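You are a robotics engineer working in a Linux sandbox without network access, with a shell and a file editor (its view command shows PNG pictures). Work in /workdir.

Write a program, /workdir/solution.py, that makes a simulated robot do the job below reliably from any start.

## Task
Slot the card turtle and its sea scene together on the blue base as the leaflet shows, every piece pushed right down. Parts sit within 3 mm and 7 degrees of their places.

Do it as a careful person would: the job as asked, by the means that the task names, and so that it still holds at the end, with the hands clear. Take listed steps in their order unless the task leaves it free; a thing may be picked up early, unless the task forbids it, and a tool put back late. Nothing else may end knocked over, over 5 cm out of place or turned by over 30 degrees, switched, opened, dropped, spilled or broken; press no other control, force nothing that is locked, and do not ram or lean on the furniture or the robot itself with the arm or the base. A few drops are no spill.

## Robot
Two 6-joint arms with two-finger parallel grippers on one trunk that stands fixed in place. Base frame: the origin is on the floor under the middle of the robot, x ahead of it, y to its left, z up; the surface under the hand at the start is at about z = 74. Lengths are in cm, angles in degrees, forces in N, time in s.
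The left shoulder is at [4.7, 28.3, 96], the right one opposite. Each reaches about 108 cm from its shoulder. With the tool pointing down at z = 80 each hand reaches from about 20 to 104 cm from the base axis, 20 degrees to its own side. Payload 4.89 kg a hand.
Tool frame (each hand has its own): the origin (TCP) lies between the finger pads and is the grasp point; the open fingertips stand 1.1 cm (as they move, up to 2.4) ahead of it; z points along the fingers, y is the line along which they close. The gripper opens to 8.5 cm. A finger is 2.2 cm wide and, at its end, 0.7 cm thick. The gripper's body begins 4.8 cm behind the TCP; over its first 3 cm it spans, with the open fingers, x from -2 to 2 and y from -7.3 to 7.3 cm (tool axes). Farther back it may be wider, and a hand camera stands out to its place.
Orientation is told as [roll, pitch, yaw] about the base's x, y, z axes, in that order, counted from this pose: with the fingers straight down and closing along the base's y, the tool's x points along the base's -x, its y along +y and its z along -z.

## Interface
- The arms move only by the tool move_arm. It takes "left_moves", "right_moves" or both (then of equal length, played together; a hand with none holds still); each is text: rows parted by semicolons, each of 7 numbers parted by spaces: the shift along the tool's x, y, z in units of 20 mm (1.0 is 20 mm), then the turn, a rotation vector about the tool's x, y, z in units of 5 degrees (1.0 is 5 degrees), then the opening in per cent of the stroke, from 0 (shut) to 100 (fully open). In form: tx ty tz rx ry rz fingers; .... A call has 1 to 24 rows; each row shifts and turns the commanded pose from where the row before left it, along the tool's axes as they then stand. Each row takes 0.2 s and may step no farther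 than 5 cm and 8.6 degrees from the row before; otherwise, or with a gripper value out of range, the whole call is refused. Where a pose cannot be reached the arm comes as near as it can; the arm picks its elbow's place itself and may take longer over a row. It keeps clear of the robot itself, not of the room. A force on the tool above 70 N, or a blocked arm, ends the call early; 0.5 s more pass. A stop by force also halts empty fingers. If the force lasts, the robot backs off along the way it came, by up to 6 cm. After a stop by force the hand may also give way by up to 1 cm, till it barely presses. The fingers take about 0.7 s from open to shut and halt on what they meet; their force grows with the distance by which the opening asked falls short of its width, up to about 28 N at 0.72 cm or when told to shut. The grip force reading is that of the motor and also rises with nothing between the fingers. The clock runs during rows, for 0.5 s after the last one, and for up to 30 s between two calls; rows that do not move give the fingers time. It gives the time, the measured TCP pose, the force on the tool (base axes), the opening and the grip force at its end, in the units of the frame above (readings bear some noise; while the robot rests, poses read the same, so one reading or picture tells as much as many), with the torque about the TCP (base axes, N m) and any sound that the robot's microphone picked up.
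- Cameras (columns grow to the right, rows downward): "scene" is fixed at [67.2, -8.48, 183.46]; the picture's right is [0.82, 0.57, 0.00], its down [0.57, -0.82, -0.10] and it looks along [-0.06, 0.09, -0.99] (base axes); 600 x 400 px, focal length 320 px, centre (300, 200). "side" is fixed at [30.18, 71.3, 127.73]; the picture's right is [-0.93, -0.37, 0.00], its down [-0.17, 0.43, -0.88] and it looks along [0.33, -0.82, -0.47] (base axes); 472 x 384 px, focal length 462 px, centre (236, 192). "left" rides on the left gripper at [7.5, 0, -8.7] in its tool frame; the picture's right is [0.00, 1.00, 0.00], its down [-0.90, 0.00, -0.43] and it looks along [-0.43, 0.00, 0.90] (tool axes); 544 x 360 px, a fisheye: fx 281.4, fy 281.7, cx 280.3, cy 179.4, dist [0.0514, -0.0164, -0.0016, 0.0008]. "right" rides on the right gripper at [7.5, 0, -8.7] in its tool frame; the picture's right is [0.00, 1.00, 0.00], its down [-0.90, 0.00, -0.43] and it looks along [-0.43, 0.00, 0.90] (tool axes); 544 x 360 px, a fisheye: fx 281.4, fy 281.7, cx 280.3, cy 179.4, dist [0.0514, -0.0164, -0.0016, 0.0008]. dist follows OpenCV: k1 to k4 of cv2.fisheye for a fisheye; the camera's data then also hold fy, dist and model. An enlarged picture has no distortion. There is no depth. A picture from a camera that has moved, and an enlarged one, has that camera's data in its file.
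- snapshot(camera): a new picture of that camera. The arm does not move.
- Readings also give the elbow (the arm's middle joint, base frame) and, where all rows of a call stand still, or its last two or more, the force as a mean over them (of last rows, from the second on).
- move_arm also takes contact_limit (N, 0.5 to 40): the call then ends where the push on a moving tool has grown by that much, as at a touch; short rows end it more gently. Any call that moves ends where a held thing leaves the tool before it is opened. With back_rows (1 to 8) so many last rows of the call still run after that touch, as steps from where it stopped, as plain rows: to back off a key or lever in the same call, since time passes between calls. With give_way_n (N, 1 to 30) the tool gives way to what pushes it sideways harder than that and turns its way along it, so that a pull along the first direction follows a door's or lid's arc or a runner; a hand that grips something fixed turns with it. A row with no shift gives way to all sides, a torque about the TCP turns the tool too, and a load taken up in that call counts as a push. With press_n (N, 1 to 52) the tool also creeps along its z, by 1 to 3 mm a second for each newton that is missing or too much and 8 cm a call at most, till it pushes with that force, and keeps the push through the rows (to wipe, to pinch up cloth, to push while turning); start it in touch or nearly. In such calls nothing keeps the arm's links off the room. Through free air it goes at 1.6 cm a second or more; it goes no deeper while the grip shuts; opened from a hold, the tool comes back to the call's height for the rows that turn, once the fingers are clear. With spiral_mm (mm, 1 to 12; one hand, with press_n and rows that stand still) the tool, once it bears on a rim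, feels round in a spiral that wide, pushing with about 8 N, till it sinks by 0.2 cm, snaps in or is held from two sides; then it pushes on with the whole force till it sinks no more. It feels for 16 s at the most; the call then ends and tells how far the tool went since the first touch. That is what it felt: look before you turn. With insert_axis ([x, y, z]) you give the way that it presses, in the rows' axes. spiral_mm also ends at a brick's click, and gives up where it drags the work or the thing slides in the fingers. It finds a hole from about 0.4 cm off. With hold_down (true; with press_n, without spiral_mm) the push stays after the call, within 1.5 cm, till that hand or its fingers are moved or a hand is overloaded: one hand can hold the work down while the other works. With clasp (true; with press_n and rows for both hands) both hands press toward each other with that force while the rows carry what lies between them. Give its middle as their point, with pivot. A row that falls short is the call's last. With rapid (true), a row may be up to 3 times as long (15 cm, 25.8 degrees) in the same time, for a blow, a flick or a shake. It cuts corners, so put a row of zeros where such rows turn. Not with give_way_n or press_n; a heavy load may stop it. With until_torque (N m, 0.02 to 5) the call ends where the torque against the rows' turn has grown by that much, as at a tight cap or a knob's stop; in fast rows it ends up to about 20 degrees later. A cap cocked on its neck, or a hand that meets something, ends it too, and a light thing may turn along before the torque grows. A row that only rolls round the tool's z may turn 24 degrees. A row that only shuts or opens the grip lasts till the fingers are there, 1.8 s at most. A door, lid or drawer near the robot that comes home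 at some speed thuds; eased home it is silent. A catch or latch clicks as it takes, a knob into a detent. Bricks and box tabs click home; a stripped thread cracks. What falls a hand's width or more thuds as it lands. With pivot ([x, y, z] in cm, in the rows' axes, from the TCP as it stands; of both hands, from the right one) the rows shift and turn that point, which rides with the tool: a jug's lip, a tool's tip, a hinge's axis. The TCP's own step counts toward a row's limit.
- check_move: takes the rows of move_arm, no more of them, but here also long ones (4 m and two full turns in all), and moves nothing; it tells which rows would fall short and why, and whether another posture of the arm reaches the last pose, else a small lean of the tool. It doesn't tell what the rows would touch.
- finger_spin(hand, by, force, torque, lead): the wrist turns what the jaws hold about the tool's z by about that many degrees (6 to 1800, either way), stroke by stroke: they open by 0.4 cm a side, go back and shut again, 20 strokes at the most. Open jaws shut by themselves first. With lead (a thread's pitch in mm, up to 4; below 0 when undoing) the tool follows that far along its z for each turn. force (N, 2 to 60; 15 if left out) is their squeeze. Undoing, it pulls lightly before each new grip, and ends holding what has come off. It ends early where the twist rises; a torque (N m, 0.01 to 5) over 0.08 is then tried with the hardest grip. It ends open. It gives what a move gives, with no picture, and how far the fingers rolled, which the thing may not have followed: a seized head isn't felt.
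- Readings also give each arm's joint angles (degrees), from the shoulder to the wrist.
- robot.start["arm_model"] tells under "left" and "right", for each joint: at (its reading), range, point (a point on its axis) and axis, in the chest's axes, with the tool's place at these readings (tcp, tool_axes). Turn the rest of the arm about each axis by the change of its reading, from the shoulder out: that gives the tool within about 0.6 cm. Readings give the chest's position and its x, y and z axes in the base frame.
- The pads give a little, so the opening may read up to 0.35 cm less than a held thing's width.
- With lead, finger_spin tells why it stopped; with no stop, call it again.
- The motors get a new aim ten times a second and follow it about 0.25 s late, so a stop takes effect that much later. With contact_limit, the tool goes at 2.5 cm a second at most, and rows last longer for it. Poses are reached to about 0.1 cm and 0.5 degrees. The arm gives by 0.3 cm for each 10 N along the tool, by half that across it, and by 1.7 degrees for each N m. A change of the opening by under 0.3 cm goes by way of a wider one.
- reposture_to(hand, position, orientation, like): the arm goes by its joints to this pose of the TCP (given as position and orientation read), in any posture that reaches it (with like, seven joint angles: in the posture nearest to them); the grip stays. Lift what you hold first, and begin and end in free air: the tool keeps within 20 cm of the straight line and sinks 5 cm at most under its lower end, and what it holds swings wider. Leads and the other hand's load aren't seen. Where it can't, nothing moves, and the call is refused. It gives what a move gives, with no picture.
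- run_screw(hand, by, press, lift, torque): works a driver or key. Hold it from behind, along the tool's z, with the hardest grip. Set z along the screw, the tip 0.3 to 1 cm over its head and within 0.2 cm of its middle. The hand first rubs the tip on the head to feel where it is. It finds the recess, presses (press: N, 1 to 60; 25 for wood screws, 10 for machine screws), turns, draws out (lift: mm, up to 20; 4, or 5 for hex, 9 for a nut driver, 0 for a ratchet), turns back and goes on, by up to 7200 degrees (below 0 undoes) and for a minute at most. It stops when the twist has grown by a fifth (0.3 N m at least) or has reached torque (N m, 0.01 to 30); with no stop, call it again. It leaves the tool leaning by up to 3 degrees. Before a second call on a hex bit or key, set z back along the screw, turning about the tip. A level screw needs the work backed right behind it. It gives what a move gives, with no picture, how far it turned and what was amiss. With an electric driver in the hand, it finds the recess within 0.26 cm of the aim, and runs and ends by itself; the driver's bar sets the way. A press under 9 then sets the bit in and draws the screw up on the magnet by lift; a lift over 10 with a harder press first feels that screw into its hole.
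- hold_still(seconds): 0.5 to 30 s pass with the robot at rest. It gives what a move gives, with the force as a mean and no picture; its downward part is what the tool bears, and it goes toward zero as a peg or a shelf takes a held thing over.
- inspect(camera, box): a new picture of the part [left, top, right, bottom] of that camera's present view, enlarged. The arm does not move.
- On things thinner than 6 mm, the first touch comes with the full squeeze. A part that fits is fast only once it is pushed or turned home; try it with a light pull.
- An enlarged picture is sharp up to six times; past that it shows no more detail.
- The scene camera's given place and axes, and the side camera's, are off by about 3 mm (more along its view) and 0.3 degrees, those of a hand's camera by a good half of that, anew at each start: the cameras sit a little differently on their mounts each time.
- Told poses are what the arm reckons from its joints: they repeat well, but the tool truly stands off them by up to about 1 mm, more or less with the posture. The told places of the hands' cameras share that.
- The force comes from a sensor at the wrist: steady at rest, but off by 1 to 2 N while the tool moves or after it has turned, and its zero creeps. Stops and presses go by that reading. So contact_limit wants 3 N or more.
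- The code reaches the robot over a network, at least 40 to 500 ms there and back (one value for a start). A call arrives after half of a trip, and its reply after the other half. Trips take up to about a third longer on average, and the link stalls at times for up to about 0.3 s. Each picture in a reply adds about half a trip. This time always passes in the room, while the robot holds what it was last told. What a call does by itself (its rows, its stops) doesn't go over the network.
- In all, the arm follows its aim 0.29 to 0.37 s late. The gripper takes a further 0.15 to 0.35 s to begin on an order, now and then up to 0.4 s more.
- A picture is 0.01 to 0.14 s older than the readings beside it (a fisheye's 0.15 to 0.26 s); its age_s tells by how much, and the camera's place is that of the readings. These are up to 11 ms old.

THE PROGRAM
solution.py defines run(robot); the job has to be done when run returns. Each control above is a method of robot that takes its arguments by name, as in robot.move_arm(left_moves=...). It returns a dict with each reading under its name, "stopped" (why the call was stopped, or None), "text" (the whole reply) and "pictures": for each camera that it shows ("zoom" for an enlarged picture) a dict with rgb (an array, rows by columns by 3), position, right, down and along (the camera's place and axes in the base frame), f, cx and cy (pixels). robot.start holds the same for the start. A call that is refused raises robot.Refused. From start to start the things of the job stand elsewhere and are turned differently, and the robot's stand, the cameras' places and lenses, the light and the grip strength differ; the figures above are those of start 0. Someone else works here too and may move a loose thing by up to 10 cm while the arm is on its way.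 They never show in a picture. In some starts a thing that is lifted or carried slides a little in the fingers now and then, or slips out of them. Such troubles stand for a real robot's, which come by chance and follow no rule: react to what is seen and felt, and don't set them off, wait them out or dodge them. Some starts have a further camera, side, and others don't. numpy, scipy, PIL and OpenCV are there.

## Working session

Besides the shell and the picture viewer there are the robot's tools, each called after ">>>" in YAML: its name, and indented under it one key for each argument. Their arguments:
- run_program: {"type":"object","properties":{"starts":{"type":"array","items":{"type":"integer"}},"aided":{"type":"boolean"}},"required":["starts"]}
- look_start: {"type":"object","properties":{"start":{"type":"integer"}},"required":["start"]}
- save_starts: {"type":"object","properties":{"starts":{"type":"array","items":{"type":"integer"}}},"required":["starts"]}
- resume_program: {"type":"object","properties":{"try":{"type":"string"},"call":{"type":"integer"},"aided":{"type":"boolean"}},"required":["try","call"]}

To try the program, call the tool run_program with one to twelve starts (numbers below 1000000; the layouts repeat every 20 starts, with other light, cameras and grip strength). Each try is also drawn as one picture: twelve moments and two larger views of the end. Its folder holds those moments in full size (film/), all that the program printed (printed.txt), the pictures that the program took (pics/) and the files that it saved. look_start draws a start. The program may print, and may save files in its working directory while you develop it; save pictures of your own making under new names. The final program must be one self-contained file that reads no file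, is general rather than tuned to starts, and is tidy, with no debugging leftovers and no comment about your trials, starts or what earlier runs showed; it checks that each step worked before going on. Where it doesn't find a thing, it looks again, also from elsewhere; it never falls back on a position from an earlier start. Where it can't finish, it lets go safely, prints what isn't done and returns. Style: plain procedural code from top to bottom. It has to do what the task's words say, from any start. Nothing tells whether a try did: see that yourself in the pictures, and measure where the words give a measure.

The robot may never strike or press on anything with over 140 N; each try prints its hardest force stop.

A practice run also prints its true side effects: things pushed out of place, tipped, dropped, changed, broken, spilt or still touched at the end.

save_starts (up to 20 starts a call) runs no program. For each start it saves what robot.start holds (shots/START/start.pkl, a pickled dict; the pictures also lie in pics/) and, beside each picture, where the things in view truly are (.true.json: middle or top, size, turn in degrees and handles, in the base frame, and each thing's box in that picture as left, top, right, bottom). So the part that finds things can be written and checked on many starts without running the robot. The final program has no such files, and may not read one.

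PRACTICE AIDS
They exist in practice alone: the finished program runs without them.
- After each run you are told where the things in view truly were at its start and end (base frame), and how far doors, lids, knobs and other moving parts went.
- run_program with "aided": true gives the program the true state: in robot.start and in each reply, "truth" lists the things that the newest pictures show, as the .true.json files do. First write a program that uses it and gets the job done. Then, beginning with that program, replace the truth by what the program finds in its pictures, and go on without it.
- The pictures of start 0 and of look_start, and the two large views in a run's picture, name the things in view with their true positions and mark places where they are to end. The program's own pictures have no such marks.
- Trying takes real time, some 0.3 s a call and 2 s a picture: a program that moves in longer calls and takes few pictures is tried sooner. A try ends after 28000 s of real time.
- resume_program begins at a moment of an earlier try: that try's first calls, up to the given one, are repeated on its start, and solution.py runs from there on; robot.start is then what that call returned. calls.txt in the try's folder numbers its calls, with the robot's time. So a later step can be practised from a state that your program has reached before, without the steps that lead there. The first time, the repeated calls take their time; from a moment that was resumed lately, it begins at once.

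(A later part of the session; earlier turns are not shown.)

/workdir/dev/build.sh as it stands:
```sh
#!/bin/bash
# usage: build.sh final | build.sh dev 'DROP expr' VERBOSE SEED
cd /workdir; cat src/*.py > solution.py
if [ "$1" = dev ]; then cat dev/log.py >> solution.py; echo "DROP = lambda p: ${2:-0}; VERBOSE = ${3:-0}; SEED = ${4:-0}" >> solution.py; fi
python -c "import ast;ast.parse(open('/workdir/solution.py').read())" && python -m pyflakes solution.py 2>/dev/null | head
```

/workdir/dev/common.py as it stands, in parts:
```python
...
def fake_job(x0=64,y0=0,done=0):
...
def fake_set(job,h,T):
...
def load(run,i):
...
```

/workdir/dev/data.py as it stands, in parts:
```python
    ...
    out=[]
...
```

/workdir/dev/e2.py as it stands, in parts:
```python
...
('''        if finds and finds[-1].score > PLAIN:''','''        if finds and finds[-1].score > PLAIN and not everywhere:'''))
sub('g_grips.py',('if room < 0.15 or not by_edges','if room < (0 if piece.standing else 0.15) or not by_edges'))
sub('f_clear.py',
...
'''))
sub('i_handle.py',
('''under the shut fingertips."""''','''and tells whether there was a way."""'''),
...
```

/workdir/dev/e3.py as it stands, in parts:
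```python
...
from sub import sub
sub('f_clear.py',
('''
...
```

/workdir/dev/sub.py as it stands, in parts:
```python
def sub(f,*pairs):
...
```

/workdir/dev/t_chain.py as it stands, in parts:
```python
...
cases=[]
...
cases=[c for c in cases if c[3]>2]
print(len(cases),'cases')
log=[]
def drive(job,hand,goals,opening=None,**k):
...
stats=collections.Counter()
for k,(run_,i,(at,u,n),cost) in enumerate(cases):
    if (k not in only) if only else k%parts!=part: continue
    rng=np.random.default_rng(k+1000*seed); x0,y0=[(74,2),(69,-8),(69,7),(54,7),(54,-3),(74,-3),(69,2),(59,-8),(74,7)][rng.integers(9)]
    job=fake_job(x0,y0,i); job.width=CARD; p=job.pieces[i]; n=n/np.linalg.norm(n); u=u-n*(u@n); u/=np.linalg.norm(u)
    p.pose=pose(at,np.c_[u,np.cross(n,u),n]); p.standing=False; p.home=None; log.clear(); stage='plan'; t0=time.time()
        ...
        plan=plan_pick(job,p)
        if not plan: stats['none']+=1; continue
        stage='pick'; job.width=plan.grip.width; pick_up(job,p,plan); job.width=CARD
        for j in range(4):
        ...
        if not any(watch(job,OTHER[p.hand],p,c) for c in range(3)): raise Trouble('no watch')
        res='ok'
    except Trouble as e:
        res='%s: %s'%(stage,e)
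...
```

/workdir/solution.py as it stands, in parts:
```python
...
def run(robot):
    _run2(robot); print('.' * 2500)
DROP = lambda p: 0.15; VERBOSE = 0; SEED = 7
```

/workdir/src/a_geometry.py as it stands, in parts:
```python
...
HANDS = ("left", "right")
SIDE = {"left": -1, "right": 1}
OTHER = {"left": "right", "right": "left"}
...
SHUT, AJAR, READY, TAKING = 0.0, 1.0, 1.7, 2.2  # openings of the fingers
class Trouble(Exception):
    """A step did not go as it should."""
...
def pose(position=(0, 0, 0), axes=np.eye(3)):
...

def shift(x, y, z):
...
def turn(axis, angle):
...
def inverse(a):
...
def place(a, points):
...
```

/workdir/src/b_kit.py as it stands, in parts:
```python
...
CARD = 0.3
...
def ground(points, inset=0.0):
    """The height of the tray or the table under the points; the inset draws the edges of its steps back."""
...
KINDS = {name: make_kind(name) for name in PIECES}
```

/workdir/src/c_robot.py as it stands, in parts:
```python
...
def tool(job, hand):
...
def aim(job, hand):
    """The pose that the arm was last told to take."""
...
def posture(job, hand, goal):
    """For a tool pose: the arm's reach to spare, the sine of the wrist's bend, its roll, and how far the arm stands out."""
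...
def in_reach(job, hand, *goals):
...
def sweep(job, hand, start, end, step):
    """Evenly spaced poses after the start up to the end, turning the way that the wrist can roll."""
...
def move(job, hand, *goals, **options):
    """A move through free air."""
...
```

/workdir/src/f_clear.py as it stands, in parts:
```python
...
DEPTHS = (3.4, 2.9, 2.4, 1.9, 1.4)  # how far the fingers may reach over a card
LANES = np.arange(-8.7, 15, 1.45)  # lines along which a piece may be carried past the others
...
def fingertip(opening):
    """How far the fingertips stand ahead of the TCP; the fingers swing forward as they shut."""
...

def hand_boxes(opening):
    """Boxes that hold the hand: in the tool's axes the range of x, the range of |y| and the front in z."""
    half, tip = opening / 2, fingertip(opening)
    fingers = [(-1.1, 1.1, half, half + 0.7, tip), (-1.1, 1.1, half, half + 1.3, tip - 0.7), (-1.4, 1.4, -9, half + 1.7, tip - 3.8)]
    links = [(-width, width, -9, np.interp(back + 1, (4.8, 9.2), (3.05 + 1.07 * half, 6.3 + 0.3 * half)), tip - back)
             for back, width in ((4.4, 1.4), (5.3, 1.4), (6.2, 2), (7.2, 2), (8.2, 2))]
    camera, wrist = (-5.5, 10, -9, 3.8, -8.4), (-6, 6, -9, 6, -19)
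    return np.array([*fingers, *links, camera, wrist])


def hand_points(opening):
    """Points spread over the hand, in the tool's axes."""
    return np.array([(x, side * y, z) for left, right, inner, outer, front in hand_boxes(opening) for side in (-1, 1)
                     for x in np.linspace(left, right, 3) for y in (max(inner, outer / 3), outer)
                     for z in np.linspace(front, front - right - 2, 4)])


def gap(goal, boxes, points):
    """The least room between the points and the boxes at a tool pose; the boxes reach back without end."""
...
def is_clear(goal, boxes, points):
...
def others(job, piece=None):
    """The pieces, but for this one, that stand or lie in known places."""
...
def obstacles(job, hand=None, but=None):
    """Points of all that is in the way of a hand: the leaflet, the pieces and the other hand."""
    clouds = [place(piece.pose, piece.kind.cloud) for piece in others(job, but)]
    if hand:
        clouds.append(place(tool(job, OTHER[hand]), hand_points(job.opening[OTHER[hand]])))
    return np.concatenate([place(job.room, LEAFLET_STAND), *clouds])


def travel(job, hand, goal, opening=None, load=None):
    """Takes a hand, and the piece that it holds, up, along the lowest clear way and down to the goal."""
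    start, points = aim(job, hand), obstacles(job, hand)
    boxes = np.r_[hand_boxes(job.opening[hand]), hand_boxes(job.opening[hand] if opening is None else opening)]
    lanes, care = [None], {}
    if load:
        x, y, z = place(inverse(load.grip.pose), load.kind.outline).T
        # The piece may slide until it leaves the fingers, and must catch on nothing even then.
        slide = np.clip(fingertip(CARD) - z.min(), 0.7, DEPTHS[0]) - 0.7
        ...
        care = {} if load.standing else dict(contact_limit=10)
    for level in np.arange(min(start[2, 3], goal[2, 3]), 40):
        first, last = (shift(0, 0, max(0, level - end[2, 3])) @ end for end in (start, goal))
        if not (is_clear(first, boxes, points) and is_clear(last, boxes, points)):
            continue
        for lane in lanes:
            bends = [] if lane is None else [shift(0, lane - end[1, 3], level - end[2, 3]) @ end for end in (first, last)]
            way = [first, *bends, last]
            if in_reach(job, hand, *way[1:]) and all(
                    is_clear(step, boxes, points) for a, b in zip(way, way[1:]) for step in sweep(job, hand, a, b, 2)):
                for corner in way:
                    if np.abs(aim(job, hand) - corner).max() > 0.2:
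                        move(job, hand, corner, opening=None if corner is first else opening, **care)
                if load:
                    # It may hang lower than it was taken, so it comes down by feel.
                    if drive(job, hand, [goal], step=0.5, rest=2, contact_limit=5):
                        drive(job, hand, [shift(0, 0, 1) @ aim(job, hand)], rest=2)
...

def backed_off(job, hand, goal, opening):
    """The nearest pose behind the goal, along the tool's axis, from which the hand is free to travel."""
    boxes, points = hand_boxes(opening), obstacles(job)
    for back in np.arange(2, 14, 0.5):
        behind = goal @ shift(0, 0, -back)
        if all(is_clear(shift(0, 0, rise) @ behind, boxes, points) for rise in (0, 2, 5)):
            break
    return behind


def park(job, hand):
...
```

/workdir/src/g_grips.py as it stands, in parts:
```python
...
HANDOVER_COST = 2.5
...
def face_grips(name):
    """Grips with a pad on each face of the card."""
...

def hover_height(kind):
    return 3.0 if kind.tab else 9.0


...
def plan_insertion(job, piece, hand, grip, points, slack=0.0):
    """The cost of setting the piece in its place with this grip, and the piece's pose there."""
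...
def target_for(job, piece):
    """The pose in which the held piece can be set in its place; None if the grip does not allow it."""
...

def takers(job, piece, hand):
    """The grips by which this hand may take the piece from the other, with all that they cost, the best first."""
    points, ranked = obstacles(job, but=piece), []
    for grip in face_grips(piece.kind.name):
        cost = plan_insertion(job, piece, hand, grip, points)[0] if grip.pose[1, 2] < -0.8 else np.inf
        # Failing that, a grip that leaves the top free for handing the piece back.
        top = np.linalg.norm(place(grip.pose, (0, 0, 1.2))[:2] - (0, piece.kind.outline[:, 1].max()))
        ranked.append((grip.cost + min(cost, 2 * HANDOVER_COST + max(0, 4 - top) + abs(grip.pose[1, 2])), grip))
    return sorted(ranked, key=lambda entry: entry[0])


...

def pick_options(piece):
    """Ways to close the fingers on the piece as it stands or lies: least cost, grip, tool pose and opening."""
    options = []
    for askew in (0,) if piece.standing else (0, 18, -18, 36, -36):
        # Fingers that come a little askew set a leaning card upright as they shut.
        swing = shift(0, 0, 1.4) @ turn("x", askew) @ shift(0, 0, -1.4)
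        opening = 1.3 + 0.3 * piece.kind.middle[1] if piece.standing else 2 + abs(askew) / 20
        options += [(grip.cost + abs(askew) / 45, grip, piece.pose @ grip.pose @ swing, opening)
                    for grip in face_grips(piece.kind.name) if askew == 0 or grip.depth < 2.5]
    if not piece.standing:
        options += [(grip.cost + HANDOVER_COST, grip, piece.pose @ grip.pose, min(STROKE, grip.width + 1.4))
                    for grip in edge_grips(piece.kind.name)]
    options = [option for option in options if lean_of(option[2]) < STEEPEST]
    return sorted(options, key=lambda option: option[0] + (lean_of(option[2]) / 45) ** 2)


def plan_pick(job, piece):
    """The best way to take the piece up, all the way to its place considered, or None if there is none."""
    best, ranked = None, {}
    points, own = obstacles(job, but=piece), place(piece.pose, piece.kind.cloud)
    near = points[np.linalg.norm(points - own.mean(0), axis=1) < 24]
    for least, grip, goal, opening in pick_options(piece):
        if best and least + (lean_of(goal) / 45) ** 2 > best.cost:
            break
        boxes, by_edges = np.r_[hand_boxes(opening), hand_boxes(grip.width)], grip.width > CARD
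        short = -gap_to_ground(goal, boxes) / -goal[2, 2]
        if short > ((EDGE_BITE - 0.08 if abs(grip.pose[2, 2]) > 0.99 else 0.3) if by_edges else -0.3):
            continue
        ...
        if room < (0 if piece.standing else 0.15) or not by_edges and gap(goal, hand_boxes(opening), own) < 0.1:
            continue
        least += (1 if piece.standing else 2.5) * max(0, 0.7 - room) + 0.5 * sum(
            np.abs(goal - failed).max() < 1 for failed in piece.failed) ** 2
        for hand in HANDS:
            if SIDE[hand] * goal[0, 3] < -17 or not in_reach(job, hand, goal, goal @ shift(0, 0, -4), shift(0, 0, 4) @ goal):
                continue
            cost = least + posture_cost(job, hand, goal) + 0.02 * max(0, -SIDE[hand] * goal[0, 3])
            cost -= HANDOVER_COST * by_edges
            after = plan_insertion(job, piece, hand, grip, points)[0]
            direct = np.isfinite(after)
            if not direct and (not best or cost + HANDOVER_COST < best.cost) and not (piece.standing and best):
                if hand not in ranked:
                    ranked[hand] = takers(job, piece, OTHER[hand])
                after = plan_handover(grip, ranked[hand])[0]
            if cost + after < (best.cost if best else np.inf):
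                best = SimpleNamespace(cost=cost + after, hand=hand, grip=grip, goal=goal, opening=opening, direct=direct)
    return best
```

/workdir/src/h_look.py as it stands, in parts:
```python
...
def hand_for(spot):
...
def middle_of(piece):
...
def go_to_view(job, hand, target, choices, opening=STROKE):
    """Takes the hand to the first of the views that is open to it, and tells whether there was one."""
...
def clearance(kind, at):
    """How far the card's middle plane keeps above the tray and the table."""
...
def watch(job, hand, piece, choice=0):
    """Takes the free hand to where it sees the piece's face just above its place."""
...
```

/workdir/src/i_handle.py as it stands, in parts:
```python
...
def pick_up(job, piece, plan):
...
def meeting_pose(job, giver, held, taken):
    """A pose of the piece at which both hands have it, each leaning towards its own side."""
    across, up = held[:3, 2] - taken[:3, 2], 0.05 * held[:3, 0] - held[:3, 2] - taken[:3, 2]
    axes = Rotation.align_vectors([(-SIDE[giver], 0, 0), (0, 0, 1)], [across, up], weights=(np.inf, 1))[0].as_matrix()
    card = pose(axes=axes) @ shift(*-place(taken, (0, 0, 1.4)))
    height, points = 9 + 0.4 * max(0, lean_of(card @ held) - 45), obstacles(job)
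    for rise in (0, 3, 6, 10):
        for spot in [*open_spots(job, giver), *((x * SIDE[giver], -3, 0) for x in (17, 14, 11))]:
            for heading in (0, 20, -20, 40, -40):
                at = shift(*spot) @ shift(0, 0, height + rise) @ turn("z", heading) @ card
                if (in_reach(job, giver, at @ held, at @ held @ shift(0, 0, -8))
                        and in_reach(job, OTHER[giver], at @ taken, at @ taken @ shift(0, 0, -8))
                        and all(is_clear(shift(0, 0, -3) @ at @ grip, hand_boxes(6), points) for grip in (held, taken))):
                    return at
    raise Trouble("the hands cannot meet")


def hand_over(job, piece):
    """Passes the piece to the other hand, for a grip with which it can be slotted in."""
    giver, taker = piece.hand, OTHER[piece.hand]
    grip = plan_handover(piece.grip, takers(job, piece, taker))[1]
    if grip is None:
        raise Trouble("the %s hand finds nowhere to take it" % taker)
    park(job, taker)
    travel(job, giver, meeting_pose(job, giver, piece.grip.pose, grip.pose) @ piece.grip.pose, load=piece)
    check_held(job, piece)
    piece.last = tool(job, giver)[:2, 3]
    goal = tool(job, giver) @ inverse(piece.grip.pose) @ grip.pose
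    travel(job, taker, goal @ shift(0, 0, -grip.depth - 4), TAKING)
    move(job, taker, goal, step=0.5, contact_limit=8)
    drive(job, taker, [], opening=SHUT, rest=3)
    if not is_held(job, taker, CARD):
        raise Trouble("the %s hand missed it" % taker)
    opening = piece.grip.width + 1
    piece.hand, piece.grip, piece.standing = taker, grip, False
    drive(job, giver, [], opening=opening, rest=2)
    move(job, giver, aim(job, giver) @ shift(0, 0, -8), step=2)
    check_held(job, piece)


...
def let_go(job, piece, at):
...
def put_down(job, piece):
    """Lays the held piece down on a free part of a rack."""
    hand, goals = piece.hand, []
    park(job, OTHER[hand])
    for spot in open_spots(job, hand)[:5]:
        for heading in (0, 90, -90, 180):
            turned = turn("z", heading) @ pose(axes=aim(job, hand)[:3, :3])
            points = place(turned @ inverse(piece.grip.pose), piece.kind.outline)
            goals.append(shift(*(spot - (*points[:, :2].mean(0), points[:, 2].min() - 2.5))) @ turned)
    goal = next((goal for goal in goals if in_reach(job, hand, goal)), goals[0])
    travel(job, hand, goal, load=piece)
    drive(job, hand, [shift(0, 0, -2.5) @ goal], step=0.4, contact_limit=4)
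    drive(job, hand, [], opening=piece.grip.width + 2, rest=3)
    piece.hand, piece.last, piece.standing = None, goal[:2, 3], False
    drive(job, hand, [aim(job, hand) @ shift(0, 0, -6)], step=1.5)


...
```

```bash
cd /workdir; python - <<'E'
exec(open('dev/sub.py').read())
sub('g_grips.py',(('def takers(job, piece, hand):','def pick_options(piece):'),'''def slotting_grips(job, piece, hand):
    """The grips with which this hand can set the piece in its place, with all that they cost, the best first."""
    points = obstacles(job, but=piece)
    ranked = [(grip.cost + plan_insertion(job, piece, hand, grip, points)[0], grip)
              for grip in face_grips(piece.kind.name) if grip.pose[1, 2] < -0.8]
    return sorted((entry for entry in ranked if np.isfinite(entry[0])), key=lambda entry: entry[0])


@cache
def passing_grips(name):
    """Grips for a hand that only passes the piece back; those that leave its top free come first."""
    top = (0, KINDS[name].outline[:, 1].max())
    ranked = [(grip.cost + max(0, 4 - np.linalg.norm(place(grip.pose, (0, 0, 1.2))[:2] - top)) + abs(grip.pose[1, 2]), grip)
              for grip in face_grips(name)]
    return sorted(ranked, key=lambda entry: entry[0])


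def handover_cost(held, taken):
    """What it costs to take the piece by one grip while the other hand has it by another."""
    apart = np.degrees(np.arccos(np.clip(held.pose[:3, 2] @ taken.pose[:3, 2], -1, 1)))
    if not 55 < apart < 137:
        return np.inf
    room = min(gap(taken.pose, hand_boxes(TAKING), place(held.pose, hand_points(held.width))),
               gap(held.pose, hand_boxes(held.width + 1), place(taken.pose, hand_points(TAKING))))
    return HANDOVER_COST + ((apart - 90) / 60) ** 2 + 1.5 * max(0, 0.6 - room) if room > 0.15 else np.inf


def plan_handover(piece, giver, held, slotting):
    """The cost of getting from the held grip to one of each hand's slotting grips, and the grip that the other hand takes."""
    best = (np.inf, None)
    for cost, grip in slotting[OTHER[giver]]:
        if cost + HANDOVER_COST < best[0]:
            best = min(best, (cost + handover_cost(held, grip), grip), key=lambda plan: plan[0])
    for cost, grip in passing_grips(piece.kind.name):
        if cost + 3 * HANDOVER_COST > best[0]:
            break
        cost += handover_cost(held, grip) + 2 * HANDOVER_COST
        if cost < best[0] and any(np.isfinite(handover_cost(grip, last)) for _, last in slotting[giver]):
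            best = (cost, grip)
    return best


'''),
('''    best, ranked = None, {}
''','''    best = slotting = None
'''),
('''                if hand not in ranked:
                    ranked[hand] = takers(job, piece, OTHER[hand])
                after = plan_handover(grip, ranked[hand])[0]
''','''                slotting = slotting or slotting_grips(job, piece)
                after = plan_handover(piece, hand, grip, slotting)[0]
'''),
(('def slotting_grips(job, piece, hand):','@cache\ndef passing_grips'),'''def slotting_grips(job, piece):
    """For each hand, the grips with which it can set the piece in its place, with all that they cost, the best first."""
    points, grips = obstacles(job, but=piece), [grip for grip in face_grips(piece.kind.name) if grip.pose[1, 2] < -0.8]
    costs = {hand: [grip.cost + plan_insertion(job, piece, hand, grip, points)[0] for grip in grips] for hand in HANDS}
    return {hand: [(costs[hand][i], grips[i]) for i in np.argsort(costs[hand]) if np.isfinite(costs[hand][i])] for hand in HANDS}


'''))
sub('i_handle.py',('plan_handover(piece.grip, takers(job, piece, taker))[1]','plan_handover(piece, giver, piece.grip, slotting_grips(job, piece))[1]'))
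sub('f_clear.py',('def hand_boxes(opening):','@cache\ndef hand_boxes(opening):'),('def hand_points(opening):','@cache\ndef hand_points(opening):'))
E
cat dev/sub.py; grep -n "def slotting_grips" -A62 src/g_grips.py | grep -n "^.*def \|@cache"; time python dev/t_chain.py 0 1 0 42 43 | grep -v "^   " | cut -c1-200
```

```text
def sub(f,*pairs):
    f=f if '/' in f else '/workdir/src/'+f
    s=open(f).read()
    for a,b in pairs:
        if isinstance(a,tuple):
            i=s.index(a[0]); j=s.index(a[1],i) if a[1] else len(s); s=s[:i]+b+s[j:]
        else:
            assert a in s,(f,a); s=s.replace(a,b)
    open(f,'w').write(s)
1:97:def slotting_grips(job, piece):
8:104-@cache
9:105-def passing_grips(name):
17:113-def handover_cost(held, taken):
27:123-def plan_handover(piece, giver, held, slotting):
42:138-def pick_options(piece):
58:154-def plan_pick(job, piece):
65 cases
handed right [ 0.32 -0.97 -0.  ] [-0.87 -0.5  -0.  ] [ 0.5  -0.87  0.  ]
handed left [-0.5   1.21 -0.  ] [ 0. -1. -0.] [-1. -0.  0.]
handed right [ 0.32 -0.97 -0.  ] [-0.87 -0.5  -0.  ] [ 0.5  -0.87  0.  ]
handed left [-0.5   1.21 -0.  ] [ 0. -1. -0.] [-1. -0.  0.]
Counter({'ok': 2})
real	0m8.090s
user	0m7.817s
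sys	0m0.386s
```

```bash
cd /workdir; python - <<'E'
exec(open('dev/sub.py').read())
sub('f_clear.py',('''            if in_reach(job, hand, *way[1:]) and all(''','''            if in_reach(job, hand, *way[int(level <= start[2, 3]):]) and all('''))
sub('i_handle.py',('''    move(job, giver, aim(job, giver) @ shift(0, 0, -8), step=2)
''','''    move(job, giver, aim(job, giver) @ shift(0, 0, -8), step=2)
    park(job, giver)
'''),
('''                if (in_reach(job, giver, at @ held, at @ held @ shift(0, 0, -8))
                        and in_reach(job, OTHER[giver], at @ taken, at @ taken @ shift(0, 0, -8))
                        and all(is_clear(shift(0, 0, -3) @ at @ grip, hand_boxes(6), points) for grip in (held, taken))):
''','''                if all(in_reach(job, hand, goal, goal @ shift(0, 0, -8), shift(0, 0, 8) @ goal)
                       and is_clear(shift(0, 0, -3) @ goal, hand_boxes(6), points)
                       for hand, goal in ((giver, at @ held), (OTHER[giver], at @ taken))):
'''))
E
(OMP_NUM_THREADS=1 timeout 550 python dev/t_chain.py 0 1 0 > /tmp/c0 2>&1 &  OMP_NUM_THREADS=1 timeout 550 python dev/t_chain.py 0 1 1 > /tmp/c1 2>&1; wait); cat /tmp/c0 /tmp/c1 | cut -c1-260
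```

```text
65 cases
23 032_start53 ('seaweed', -10.8, 10.1) (74, 2) hand0: the right hand has no clear way STUCK the right hand has no clear way [] []
37 032_start60 ('sign', 0, 10.1) (69, -8) carry: the left hand has no clear way (put down) [] []
Counter({'ok': 53, 'none': 10, 'hand0: the right hand has no clear way STUCK the right hand has no clear way': 1, 'carry: the left hand has no clear way (put down)': 1})
65 cases
31 032_start56 ('head', -10.1, 0) (74, 7) carry: the right hand has no clear way (put down) [] []
59 037_start72 ('sign', 0, 10.1) (74, -3) carry: the left hand has no clear way (put down) [] []
60 037_start72 ('sign', 0, 10.1) (74, 2) carry: the right hand has no clear way (put down) [] []
61 037_start72 ('seaweed', 10.8, 10.1) (74, 7) carry: the left hand has no clear way (put down) [] []
Counter({'ok': 50, 'none': 11, 'carry: the right hand has no clear way (put down)': 2, 'carry: the left hand has no clear way (put down)': 2})
```

```bash
cd /workdir; (python dev/t_chain.py 0 1 0 23 37 > /tmp/c0 2>&1 & python dev/t_chain.py 0 1 1 31 59 60 61 > /tmp/c1 2>&1; wait); for f in /tmp/c0 /tmp/c1; do cut -c1-150 $f | grep -B9 -A0 "no clear" ; done
```

```text
65 cases
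    right [-10.4    8.73  13.56] [ 0.13  0.3  -0.94] spare 0.9 bend 0.96 roll -63
    right [-10.4    8.73   7.56] [ 0.13  0.3  -0.94] spare 1.8 bend 0.96 roll -63
    right [-9.93  9.79  4.26] [ 0.13  0.3  -0.94] spare 1.6 bend 0.96 roll -64
    right [-9.93  9.79  8.26] [ 0.13  0.3  -0.94] spare 1.2 bend 0.96 roll -64
23 032_start53 ('seaweed', -10.8, 10.1) (74, 2) hand0: the right hand has no clear way STUCK the right hand has no clear way [] []
--
    right [34.07 -8.46 12.66] [-0.66  0.24 -0.71] spare 40.1 bend 0.73 roll -109
    right [ 37. -14.  25.] [-0. -0. -1.] spare 34.2 bend 1.00 roll -19
    right [ 37. -14.  25.] [-0. -0. -1.] spare 34.2 bend 1.00 roll -19
handed left [ 0.    7.81 -0.  ] [ 0. -1. -0.] [-1. -0.  0.]
    left [23.57 -4.66 19.99] [ 0.66 -0.24 -0.71] spare 4.8 bend 0.72 roll -18
    left [-33.04  -5.53  19.99] [ 0.24  0.66 -0.71] spare 46.7 bend 0.96 roll -73
    left [-33.04  -5.53  10.4 ] [ 0.24  0.66 -0.71] spare 48.3 bend 0.96 roll -73
    left [-33.04  -5.53   7.9 ] [ 0.24  0.66 -0.71] spare 48.3 bend 0.96 roll -73
    left [-34.49  -9.51  12.14] [ 0.24  0.66 -0.71] spare 52.8 bend 0.95 roll -71
37 032_start60 ('sign', 0, 10.1) (69, -8) carry: the left hand has no clear way (put down) [] []
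Counter({'hand0: the right hand has no clear way STUCK the right hand has no clear way': 1, 'carry: the left hand has no clear way (put down)': 1})
    left [-37. -14.  25.] [-0. -0. -1.] spare 30.1 bend 1.00 roll 16
handed right [-0.5   3.11 -0.  ] [ 0. -1. -0.] [1. 0. 0.]
    right [-20.2    4.71  12.98] [-0.57  0.21 -0.79] spare 3.6 bend 0.92 roll 147
    right [-20.2   -8.7   12.98] [-0.57  0.21 -0.79] spare 13.4 bend 0.94 roll 152
    right [35.64 -8.7  12.98] [-0.21 -0.57 -0.79] spare 14.8 bend 0.99 roll 13
    right [35.64 -3.24 12.98] [-0.21 -0.57 -0.79] spare 9.5 bend 0.99 roll 13
    right [35.64 -3.24  7.98] [-0.21 -0.57 -0.79] spare 10.6 bend 0.99 roll 13
    right [35.64 -3.24  5.48] [-0.21 -0.57 -0.79] spare 11.0 bend 0.99 roll 13
    right [36.89  0.2  10.24] [-0.21 -0.57 -0.79] spare 6.8 bend 0.99 roll 12
31 032_start56 ('head', -10.1, 0) (74, 7) carry: the right hand has no clear way (put down) [] []
--
    right [ 37. -14.  25.] [-0. -0. -1.] spare 30.1 bend 1.00 roll -12
handed left [ 0.    7.81 -0.  ] [ 0. -1. -0.] [-1. -0.  0.]
    left [20.24 -3.14 16.4 ] [ 0.54  0.45 -0.71] spare 14.8 bend 0.98 roll 102
    left [20.24 -1.45 16.4 ] [ 0.54  0.45 -0.71] spare 13.6 bend 0.98 roll 102
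    left [-29.02  -1.45  16.4 ] [-0.45  0.54 -0.71] spare 31.2 bend 0.82 roll 46
    left [-29.02  -4.82  16.4 ] [-0.45  0.54 -0.71] spare 34.3 bend 0.82 roll 45
    left [-29.02  -4.82  10.4 ] [-0.45  0.54 -0.71] spare 35.0 bend 0.82 roll 45
    left [-29.02  -4.82   7.9 ] [-0.45  0.54 -0.71] spare 35.1 bend 0.82 roll 45
    left [-26.29  -8.07  12.14] [-0.45  0.54 -0.71] spare 36.5 bend 0.80 roll 41
59 037_start72 ('sign', 0, 10.1) (74, -3) carry: the left hand has no clear way (put down) [] []
--
    left [-37. -14.  25.] [-0. -0. -1.] spare 30.1 bend 1.00 roll 11
handed right [ 0.    7.81 -0.  ] [ 0. -1. -0.] [1. 0. 0.]
    right [-16.24  -3.64  15.99] [-0.54  0.45 -0.71] spare 18.7 bend 0.97 roll -104
    right [-16.24  -1.45  15.99] [-0.54  0.45 -0.71] spare 17.1 bend 0.97 roll -105
    right [29.65 -1.45 15.99] [ 0.45  0.54 -0.71] spare 31.9 bend 0.83 roll -48
    right [29.65 -7.85 15.99] [ 0.45  0.54 -0.71] spare 37.8 bend 0.82 roll -46
    right [29.65 -7.85 10.4 ] [ 0.45  0.54 -0.71] spare 38.5 bend 0.82 roll -46
    right [29.65 -7.85  7.9 ] [ 0.45  0.54 -0.71] spare 38.6 bend 0.82 roll -46
    right [ 26.92 -11.1   12.14] [ 0.45  0.54 -0.71] spare 40.0 bend 0.80 roll -42
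60 037_start72 ('sign', 0, 10.1) (74, 2) carry: the right hand has no clear way (put down) [] []
--
    right [ 37. -14.  25.] [-0. -0. -1.] spare 29.0 bend 1.00 roll -1
handed left [ 0.    6.01 -0.  ] [ 0. -1. -0.] [1. 0. 0.]
    left [20.1  -4.24 15.53] [ 0.65 -0.54 -0.54] spare 3.7 bend 0.62 roll 37
    left [20.1  -8.7  15.53] [ 0.65 -0.54 -0.54] spare 7.8 bend 0.61 roll 35
    left [-33.87  -8.7   15.53] [ 0.54  0.65 -0.54] spare 47.2 bend 0.59 roll -30
    left [-33.87  -5.37  15.53] [ 0.54  0.65 -0.54] spare 43.7 bend 0.61 roll -34
    left [-33.87  -5.37   7.53] [ 0.54  0.65 -0.54] spare 43.7 bend 0.61 roll -34
    left [-33.87  -5.37   5.03] [ 0.54  0.65 -0.54] spare 43.4 bend 0.61 roll -34
    left [-37.12  -9.25   8.26] [ 0.54  0.65 -0.54] spare 47.3 bend 0.57 roll -24
61 037_start72 ('seaweed', 10.8, 10.1) (74, 7) carry: the left hand has no clear way (put down) [] []
Counter({'carry: the right hand has no clear way (put down)': 2, 'carry: the left hand has no clear way (put down)': 2})
```

```bash
cd /workdir; python - <<'E'
exec(open('dev/sub.py').read())
sub('f_clear.py',(('def travel(job, hand, goal, opening=None, load=None):','def backed_off'),'''def raised(job, hand, end, level):
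    """The pose lifted to the level, or as near to it as the arm reaches."""
    lifted = (shift(0, 0, rise) @ end for rise in np.arange(level - end[2, 3], 0, -1))
    return next((one for one in lifted if in_reach(job, hand, one)), end)


def find_way(job, hand, start, goal, boxes, lanes):
    """The corners of the lowest clear way from above the start to above the goal; None if there is none."""
    points = obstacles(job, hand)
    lanes = sorted(lanes, key=lambda y: abs(y - start[1, 3]) + 1.1 * abs(y - goal[1, 3]))
    for level in np.arange(min(start[2, 3], goal[2, 3]), 40):
        first, last = (raised(job, hand, end, level) for end in (start, goal))
        if not (is_clear(first, boxes, points) and is_clear(last, boxes, points)):
            continue
        for lane in [None, *lanes]:
            bends = [] if lane is None else [shift(0, lane - end[1, 3], level - end[2, 3]) @ end for end in (first, last)]
            way = [first, *bends, last]
            if in_reach(job, hand, *way[1:]) and all(
                    is_clear(step, boxes, points) for a, b in zip(way, way[1:]) for step in sweep(job, hand, a, b, 2)):
                return way
    return None


def find_detour(job, hand, start, goal, boxes):
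    """The same by way of a stop on the arm's own side, where it has reach to spare."""
    for x, y, z in product((20, 30, 8), (-6,), (max(goal[2, 3], 14), 24)):
        stop = pose((SIDE[hand] * x, y, z), goal[:3, :3])
        there = in_reach(job, hand, stop) and find_way(job, hand, start, stop, boxes, LANES)
        onward = there and find_way(job, hand, there[-1], goal, boxes, LANES)
        if onward:
            return there + onward
    return None


def travel(job, hand, goal, opening=None, load=None):
    """Takes a hand, and the piece that it holds, up, along a clear way and down to the goal."""
    start, care = aim(job, hand), {}
    boxes = np.r_[hand_boxes(job.opening[hand]), hand_boxes(job.opening[hand] if opening is None else opening)]
    if load:
        x, y, z = place(inverse(load.grip.pose), load.kind.outline).T
        # The piece may slide until it leaves the fingers, and must catch on nothing even then.
        slide = np.clip(fingertip(CARD) - z.min(), 0.7, DEPTHS[0]) - 0.7
        boxes = np.r_[hand_boxes(job.opening[hand]), [(x.min(), x.max(), -9, np.abs(y).max(), z.max() + slide)]]
        # One that was not drawn straight from its slot may swing round in them, so it goes by feel.
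        care = {} if load.standing else dict(contact_limit=10)
    way = find_way(job, hand, start, goal, boxes, LANES if load else ()) or find_detour(job, hand, start, goal, boxes)
    if not way:
        raise Trouble("the %s hand has no clear way" % hand)
    for corner in way:
        if np.abs(aim(job, hand) - corner).max() > 0.2:
            move(job, hand, corner, opening=None if corner is way[0] else opening, **care)
    if not load:
        move(job, hand, goal, opening=opening, rest=2)
    elif drive(job, hand, [goal], step=0.5, rest=2, contact_limit=5):
        # The piece hangs lower than it was taken.
        drive(job, hand, [shift(0, 0, 1) @ aim(job, hand)], rest=2)


'''))
sub('f_clear.py',('''    for x, y, z in product((20, 30, 8), (-6,), (max(goal[2, 3], 14), 24)):
        stop = pose((SIDE[hand] * x, y, z), goal[:3, :3])''','''    for x, z in product((20, 30, 8), (max(goal[2, 3], 14), 24)):
        stop = pose((SIDE[hand] * x, -6, z), goal[:3, :3])'''))
E
time (python dev/t_chain.py 0 1 0 23 37 > /tmp/c0 2>&1 & python dev/t_chain.py 0 1 1 31 59 60 61 > /tmp/c1 2>&1; wait); for f in /tmp/c0 /tmp/c1; do cut -c1-250 $f | grep -v "^    " ; done; tail -22 /tmp/c1
```

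```text
65 cases
23 032_start53 ('seaweed', -10.8, 10.1) (74, 2) hand0: the right hand has no clear way STUCK the right hand has no clear way [] []
handed left [ 0.    7.81 -0.  ] [ 0. -1. -0.] [-1. -0.  0.]
Counter({'hand0: the right hand has no clear way STUCK the right hand has no clear way': 1, 'ok': 1})
65 cases
handed right [-0.5   3.11 -0.  ] [ 0. -1. -0.] [1. 0. 0.]
31 032_start56 ('head', -10.1, 0) (74, 7) carry: the right hand has no clear way (put down) [] []
handed left [ 0.    7.81 -0.  ] [ 0. -1. -0.] [-1. -0.  0.]
59 037_start72 ('sign', 0, 10.1) (74, -3) carry: the left hand has no clear way (put down) [] []
handed right [ 0.    7.81 -0.  ] [ 0. -1. -0.] [1. 0. 0.]
handed left [ 0.    6.01 -0.  ] [ 0. -1. -0.] [1. 0. 0.]
61 037_start72 ('seaweed', 10.8, 10.1) (74, 7) carry: the left hand has no clear way (put down) [] []
Counter({'carry: the left hand has no clear way (put down)': 2, 'carry: the right hand has no clear way (put down)': 1, 'ok': 1})
    right [11.41 14.59 -0.1 ] [-0.    0.17 -0.98] spare 5.6 bend 1.00 roll -163
    right [11.41 14.44  0.77] [-0.    0.17 -0.98] spare 5.7 bend 1.00 roll -163
    right [11.41 14.44  4.77] [-0.    0.17 -0.98] spare 5.5 bend 1.00 roll -163
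    right [11.41 14.44 10.77] [-0.    0.17 -0.98] spare 4.7 bend 1.00 roll -163
    right [23.7  -7.26 13.44] [-0.65  0.54 -0.54] spare 42.4 bend 0.73 roll 143
    right [23.7  -7.26 13.44] [-0.65  0.54 -0.54] spare 42.4 bend 0.73 roll 143
    left [15.31 -0.23 18.73] [ 0.65 -0.54 -0.54] spare 1.0 bend 0.65 roll 42
    left [15.31 -0.23 18.73] [ 0.65 -0.54 -0.54] spare 1.0 bend 0.65 roll 42
    left [20.1  -4.24 14.75] [ 0.65 -0.54 -0.54] spare 3.9 bend 0.62 roll 37
    right [ 28.86 -11.6   17.74] [-0.65  0.54 -0.54] spare 48.0 bend 0.67 roll 135
    right [ 37. -14.  25.] [-0. -0. -1.] spare 29.0 bend 1.00 roll -1
    right [ 37. -14.  25.] [-0. -0. -1.] spare 29.0 bend 1.00 roll -1
handed left [ 0.    6.01 -0.  ] [ 0. -1. -0.] [1. 0. 0.]
    left [20.1  -4.24 15.53] [ 0.65 -0.54 -0.54] spare 3.7 bend 0.62 roll 37
    left [20.1  -8.7  15.53] [ 0.65 -0.54 -0.54] spare 7.8 bend 0.61 roll 35
    left [-33.87  -8.7   15.53] [ 0.54  0.65 -0.54] spare 47.2 bend 0.59 roll -30
    left [-33.87  -5.37  15.53] [ 0.54  0.65 -0.54] spare 43.7 bend 0.61 roll -34
    left [-33.87  -5.37   7.53] [ 0.54  0.65 -0.54] spare 43.7 bend 0.61 roll -34
    left [-33.87  -5.37   5.03] [ 0.54  0.65 -0.54] spare 43.4 bend 0.61 roll -34
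    left [-37.12  -9.25   8.26] [ 0.54  0.65 -0.54] spare 47.3 bend 0.57 roll -24
61 037_start72 ('seaweed', 10.8, 10.1) (74, 7) carry: the left hand has no clear way (put down) [] []
Counter({'carry: the left hand has no clear way (put down)': 2, 'carry: the right hand has no clear way (put down)': 1, 'ok': 1})
real	0m19.720s
user	0m30.998s
sys	0m0.531s
```

```bash
cd /workdir; python - <<'E'
exec(open('dev/sub.py').read())
sub('g_grips.py',('''def hover_height(kind):''','''def stretch_cost(job, hand, goal):
    """Shuns a pose from which the arm could hardly lift a piece over the others."""
    return max(0, 3 - posture(job, hand, goal).spare)


def hover_height(kind):'''),
(('    costs = {hand: [grip.cost + plan_insertion','@cache\ndef passing_grips'),'''    ranked = {}
    for hand in HANDS:
        costs = [grip.cost + plan_insertion(job, piece, hand, grip, points)[0] + stretch_cost(job, hand, piece.place @ grip.pose)
                 for grip in grips]
        ranked[hand] = [(costs[i], grips[i]) for i in np.argsort(costs) if np.isfinite(costs[i])]
    return ranked


'''),
(('def plan_handover(piece, giver, held, slotting):','def pick_options'),'''def best_taker(held, ranked):
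    """The best of the ranked grips for taking the piece from the held one: its whole cost, and the grip."""
    best = (np.inf, None)
    for cost, grip in ranked:
        if cost + HANDOVER_COST < best[0]:
            best = min(best, (cost + handover_cost(held, grip), grip), key=lambda plan: plan[0])
    return best


def plan_handover(piece, giver, held, slotting):
    """The same, where the other hand either slots the piece in or passes it back for that."""
    best = best_taker(held, slotting[OTHER[giver]])
    for cost, grip in passing_grips(piece.kind.name):
        if cost + 3 * HANDOVER_COST > best[0]:
            break
        cost += handover_cost(held, grip)
        if cost + 2 * HANDOVER_COST < best[0]:
            best = min(best, (cost + best_taker(grip, slotting[giver])[0], grip), key=lambda plan: plan[0])
    return best


'''),
('''            cost -= HANDOVER_COST * by_edges
''','''            cost += 2 * stretch_cost(job, hand, goal) * (not piece.standing) - HANDOVER_COST * by_edges
'''))
sub('i_handle.py',('''    """Lays the held piece down on a free part of a rack."""''','''    """Lays the held piece down on a free part of a rack, or where it is if there is no way there."""'''),
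(('    goal = next((goal for goal in goals if in_reach','    drive(job, hand, [aim(job, hand) @ shift(0, 0, -6)]'),'''    try:
        travel(job, hand, next((goal for goal in goals if in_reach(job, hand, goal)), goals[0]), load=piece)
    except Trouble as trouble:
        print("%s: laid down here, as %s" % (piece.kind.name, trouble))
    height = clearance(piece.kind, aim(job, hand) @ inverse(piece.grip.pose))
    drive(job, hand, [shift(0, 0, -height) @ aim(job, hand)], step=0.4, contact_limit=4)
    drive(job, hand, [], opening=piece.grip.width + 2, rest=3)
    piece.hand, piece.last, piece.standing = None, tool(job, hand)[:2, 3], False
'''))
E
time (python dev/t_chain.py 0 1 0 23 37 42 43 > /tmp/c0 2>&1 & python dev/t_chain.py 0 1 1 31 59 60 61 > /tmp/c1 2>&1; wait); for f in /tmp/c0 /tmp/c1; do cut -c1-250 $f | grep -v "^    " ; done
for d in runs/0[23]*; do grep -m1 -h "^ *[0-9]* left \[" $d/printed.txt; done | awk '{print}' | sed 's/.*left \[//; s/\].*//' | awk '{printf "%d,%d\n", $1+0.5, ($2>0?$2+0.5:$2-0.5)}' | sort | uniq -c | tr '\n' ' '
```

```text
65 cases
handed left [ 0.    6.01 -0.  ] [ 0. -1. -0.] [1. 0. 0.]
handed left [-0.5   7.81 -0.  ] [ 0. -1. -0.] [-1. -0.  0.]
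handed right [-0.04 -0.53 -0.  ] [-0.97 -0.26 -0.  ] [ 0.26 -0.97  0.  ]
handed left [-0.5   1.21 -0.  ] [ 0. -1. -0.] [-1. -0.  0.]
handed right [-0.19 -0.5  -0.  ] [-1.  0. -0.] [-0. -1.  0.]
handed left [ 0.5   1.21 -0.  ] [ 0. -1. -0.] [-1. -0.  0.]
Counter({'ok': 4})
65 cases
handed left [-0.5   3.11 -0.  ] [ 0. -1. -0.] [-1. -0.  0.]
handed left [-0.15  8.29 -0.  ] [ 0.26 -0.97 -0.  ] [-0.97 -0.26  0.  ]
handed right [ 0.15  8.29 -0.  ] [-0.26 -0.97 -0.  ] [ 0.97 -0.26  0.  ]
handed left [ 0.54  7.64 -0.  ] [ 0.26 -0.97 -0.  ] [-0.97 -0.26  0.  ]
Counter({'ok': 4})
      3 54,-3       3 54,7       2 59,2       5 59,7       7 64,-3       2 64,-8       2 64,2       4 64,7       5 69,-3       3 69,-8       2 69,2       7 69,7       3 74,2 
real	0m15.294s
user	0m27.951s
sys	0m0.674s
```

```bash
cd /workdir; cat > dev/t_normal.py <<'E'
exec(open('/workdir/dev/common.py').read())
import time
np.set_printoptions(precision=2,suppress=True,linewidth=200)
log=[]
def drive(job,hand,goals,opening=None,**k):
    if opening is not None: job.opening[hand]=opening
    job.reading[hand+'_opening']=max(CARD,job.opening[hand]); job.reading['stopped']=None
    for g in goals:
        for s in sweep(job,hand,aim(job,hand),g,3):
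            a=posture(job,hand,s)
            if a.spare<0 or a.bend<0.25 or abs(a.roll)>178: log.append('%s spare %.1f bend %.2f roll %.0f %s'%(hand,a.spare,a.bend,a.roll,s[:3,3]))
        fake_set(job,hand,g)
def is_held(job,hand,w): return True
_fd=find_detour
def find_detour(*a): r=_fd(*a); log.append('detour %s'%bool(r)); return r
for x0,y0 in eval(sys.argv[1]):
    job=fake_job(x0,y0,0); t0=time.time()
    for p in job.pieces:
        log.clear()
        try:
            assert go_to_view(job, hand_for(middle_of(p)), middle_of(p), [(28, yaw, 22, 12) for yaw in (0, 20, 40)], READY)
            plan=plan_pick(job,p); pick_up(job,p,plan)
            if not plan.direct: log.append('handover'); hand_over(job,p)
            t=target_for(job,p); h=p.hand; travel(job,h,shift(0,0,hover_height(p.kind))@t@p.grip.pose,load=p)
            if not any(watch(job,OTHER[h],p,c) for c in range(3)): raise Trouble('no watch')
            drive(job,h,[t@p.grip.pose]); let_go(job,p,t)
            if not p.kind.tab:
                h=hand_for(p.place[:2,3]); park(job,OTHER[h]); assert go_to_view(job,h,middle_of(p),[(30, 90, 25, 5), (30, 70, 25, 5)])
        except Trouble as e: log.append('TROUBLE %s'%e); p.hand=None; p.pose=p.place
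        if log: print((x0,y0),p.kind.name,p.place[:2,3],log[0],log[-1],flush=True)
    print((x0,y0),'done %.0f'%(time.time()-t0),flush=True)
E
(OMP_NUM_THREADS=1 timeout 550 python dev/t_normal.py '[(74,2),(69,-8),(54,7),(74,7),(74,-8),(59,-8)]' > /tmp/c0 2>&1 &  OMP_NUM_THREADS=1 timeout 550 python dev/t_normal.py '[(69,7),(54,-3),(64,-8),(74,-3),(54,-8),(64,2)]' > /tmp/c1 2>&1; wait); cat /tmp/c0 /tmp/c1 | cut -c1-260
```

```text
(74, 2) done 15
(69, -8) done 12
(54, 7) done 14
Traceback (most recent call last):
  File "/workdir/dev/t_normal.py", line 24, in <module>
    t=target_for(job,p); h=p.hand; travel(job,h,shift(0,0,hover_height(p.kind))@t@p.grip.pose,load=p)
                                                ~~~~~~~~~~~~~~~~~~~~~~~~~~~~~~~^~
ValueError: matmul: Input operand 1 does not have enough dimensions (has 0, gufunc core with signature (n?,k),(k,m?)->(n?,m?) requires 1)
(69, 7) done 16
(54, -3) done 14
(64, -8) done 13
(74, -3) done 12
(54, -8) done 12
(64, 2) done 13
```

```bash
cd /workdir; python - <<'E'
s=open('dev/t_normal.py').read()
s=s.replace("if not plan.direct: log.append('handover'); hand_over(job,p)","for j in range(3):\n                if target_for(job,p) is None: log.append('handover %d'%j); hand_over(job,p)")
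open('dev/t_normal.py','w').write(s)
s=open('dev/t_chain.py').read()
s=s.replace("print(len(cases),'cases')","""if seed>=100:
    rng=np.random.default_rng(seed); cases=[]
    while len(cases)<120:
        i=int(rng.integers(20)); job=fake_job(64,0,i); p=job.pieces[i]
        T=shift(rng.uniform(-38,38),rng.uniform(-17,18),0)@turn('z',rng.uniform(0,360))@turn('x',rng.choice([0,180]))@shift(*-p.kind.middle)
        c=place(T,p.kind.cloud); g=ground(c)
        if np.mean(g==g.max())<0.6: continue
        T=shift(0,0,g.max()+0.15)@T
        if cKDTree(obstacles(job,but=p)).query(place(T,p.kind.cloud))[0].min()<0.5: continue
        cases.append(('rand',i,(T[:3,3],T[:3,0],T[:3,2]),9))
print(len(cases),'cases')""")
s=s.replace("[(74,2),(69,-8),(69,7),(54,7),(54,-3),(74,-3),(69,2),(59,-8),(74,7)]","[(74,2),(69,-8),(69,7),(54,7),(54,-3),(74,2),(69,2),(64,-8),(69,7)]")
s=s.replace("if not plan: stats['none']+=1; continue","if not plan: stats['none']+=1; continue\n        if time.time()-t0>20: print(k,'slow %.0f'%(time.time()-t0))")
s=s.replace("res='ok'\n","res='ok'; stats['h%d'%j]+=1\n")
open('dev/t_chain.py','w').write(s)
E
(OMP_NUM_THREADS=1 timeout 550 sh -c "python dev/t_normal.py '[(74,7),(74,-8),(59,-8)]'; python dev/t_chain.py 0 1 2" > /tmp/c0 2>&1 &  OMP_NUM_THREADS=1 timeout 550 python dev/t_chain.py 0 1 100 > /tmp/c1 2>&1; wait); cat /tmp/c0 /tmp/c1 | cut -c1-260
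```

```text
(74, 7) large flipper [-4.6  7.3] handover 0 handover 1
(74, 7) done 19
(74, -8) done 12
(59, -8) done 13
65 cases
44 slow 26
Counter({'ok': 54, 'h1': 40, 'h0': 13, 'none': 11, 'h2': 1})
```

```bash
cd /workdir; python - <<'E'
s=open('dev/t_chain.py').read()
s=s.replace("    if (k not in only) if only else k%parts!=part: continue\n","    if (k not in only) if only else k%parts!=part: continue\n    if time.time()-T0>215: break\n").replace("log=[]\n","log=[]; T0=time.time()\n",1)
open('dev/t_chain.py','w').write(s)
E
(OMP_NUM_THREADS=1 timeout 300 python -u dev/t_chain.py 0 1 101 > /tmp/c0 2>&1 &  OMP_NUM_THREADS=1 timeout 300 python -u dev/t_chain.py 0 1 102 > /tmp/c1 2>&1; wait); cat /tmp/c0 /tmp/c1 | cut -c1-260
```

```text
120 cases
Counter({'ok': 45, 'h1': 44, 'h2': 1, 'none': 1})
120 cases
Counter({'h1': 42, 'ok': 42, 'none': 2})
```

```bash
cd /workdir; python - <<'E'
exec(open('dev/sub.py').read())
sub('f_clear.py',('''the leaflet, the pieces and the other hand."""''','''the leaflet, the pieces, and the other hand with what it holds."""'''),
('''        clouds.append(place(tool(job, OTHER[hand]), hand_points(job.opening[OTHER[hand]])))
''','''        held = [place(inverse(piece.grip.pose), piece.kind.cloud) for piece in job.pieces if piece.hand == OTHER[hand]]
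        clouds += [place(tool(job, OTHER[hand]), cloud) for cloud in (hand_points(job.opening[OTHER[hand]]), *held)]
'''))
E
sed -i 's/T0>215/T0>150/' dev/t_chain.py
(OMP_NUM_THREADS=1 timeout 300 python -u dev/t_chain.py 0 1 0 > /tmp/c0 2>&1 &  OMP_NUM_THREADS=1 timeout 300 sh -c "python -u dev/t_normal.py '[(74,2),(54,7)]'; python -u dev/t_chain.py 0 1 103" > /tmp/c1 2>&1; wait); cat /tmp/c0 /tmp/c1 | cut -c1-260; dev/build.sh dev '0.12 + 0.3 * (p.kind.name in ("sign", "seaweed", "small flipper", "tail"))' 0 11; sed -i "s/print('.' \* 2500)/print('.' * 2500)/" solution.py
```

```text
65 cases
Counter({'ok': 24, 'h1': 18, 'none': 10, 'h0': 6})
(74, 2) done 16
(54, 7) done 15
120 cases
Counter({'h1': 32, 'ok': 32, 'none': 3})
```

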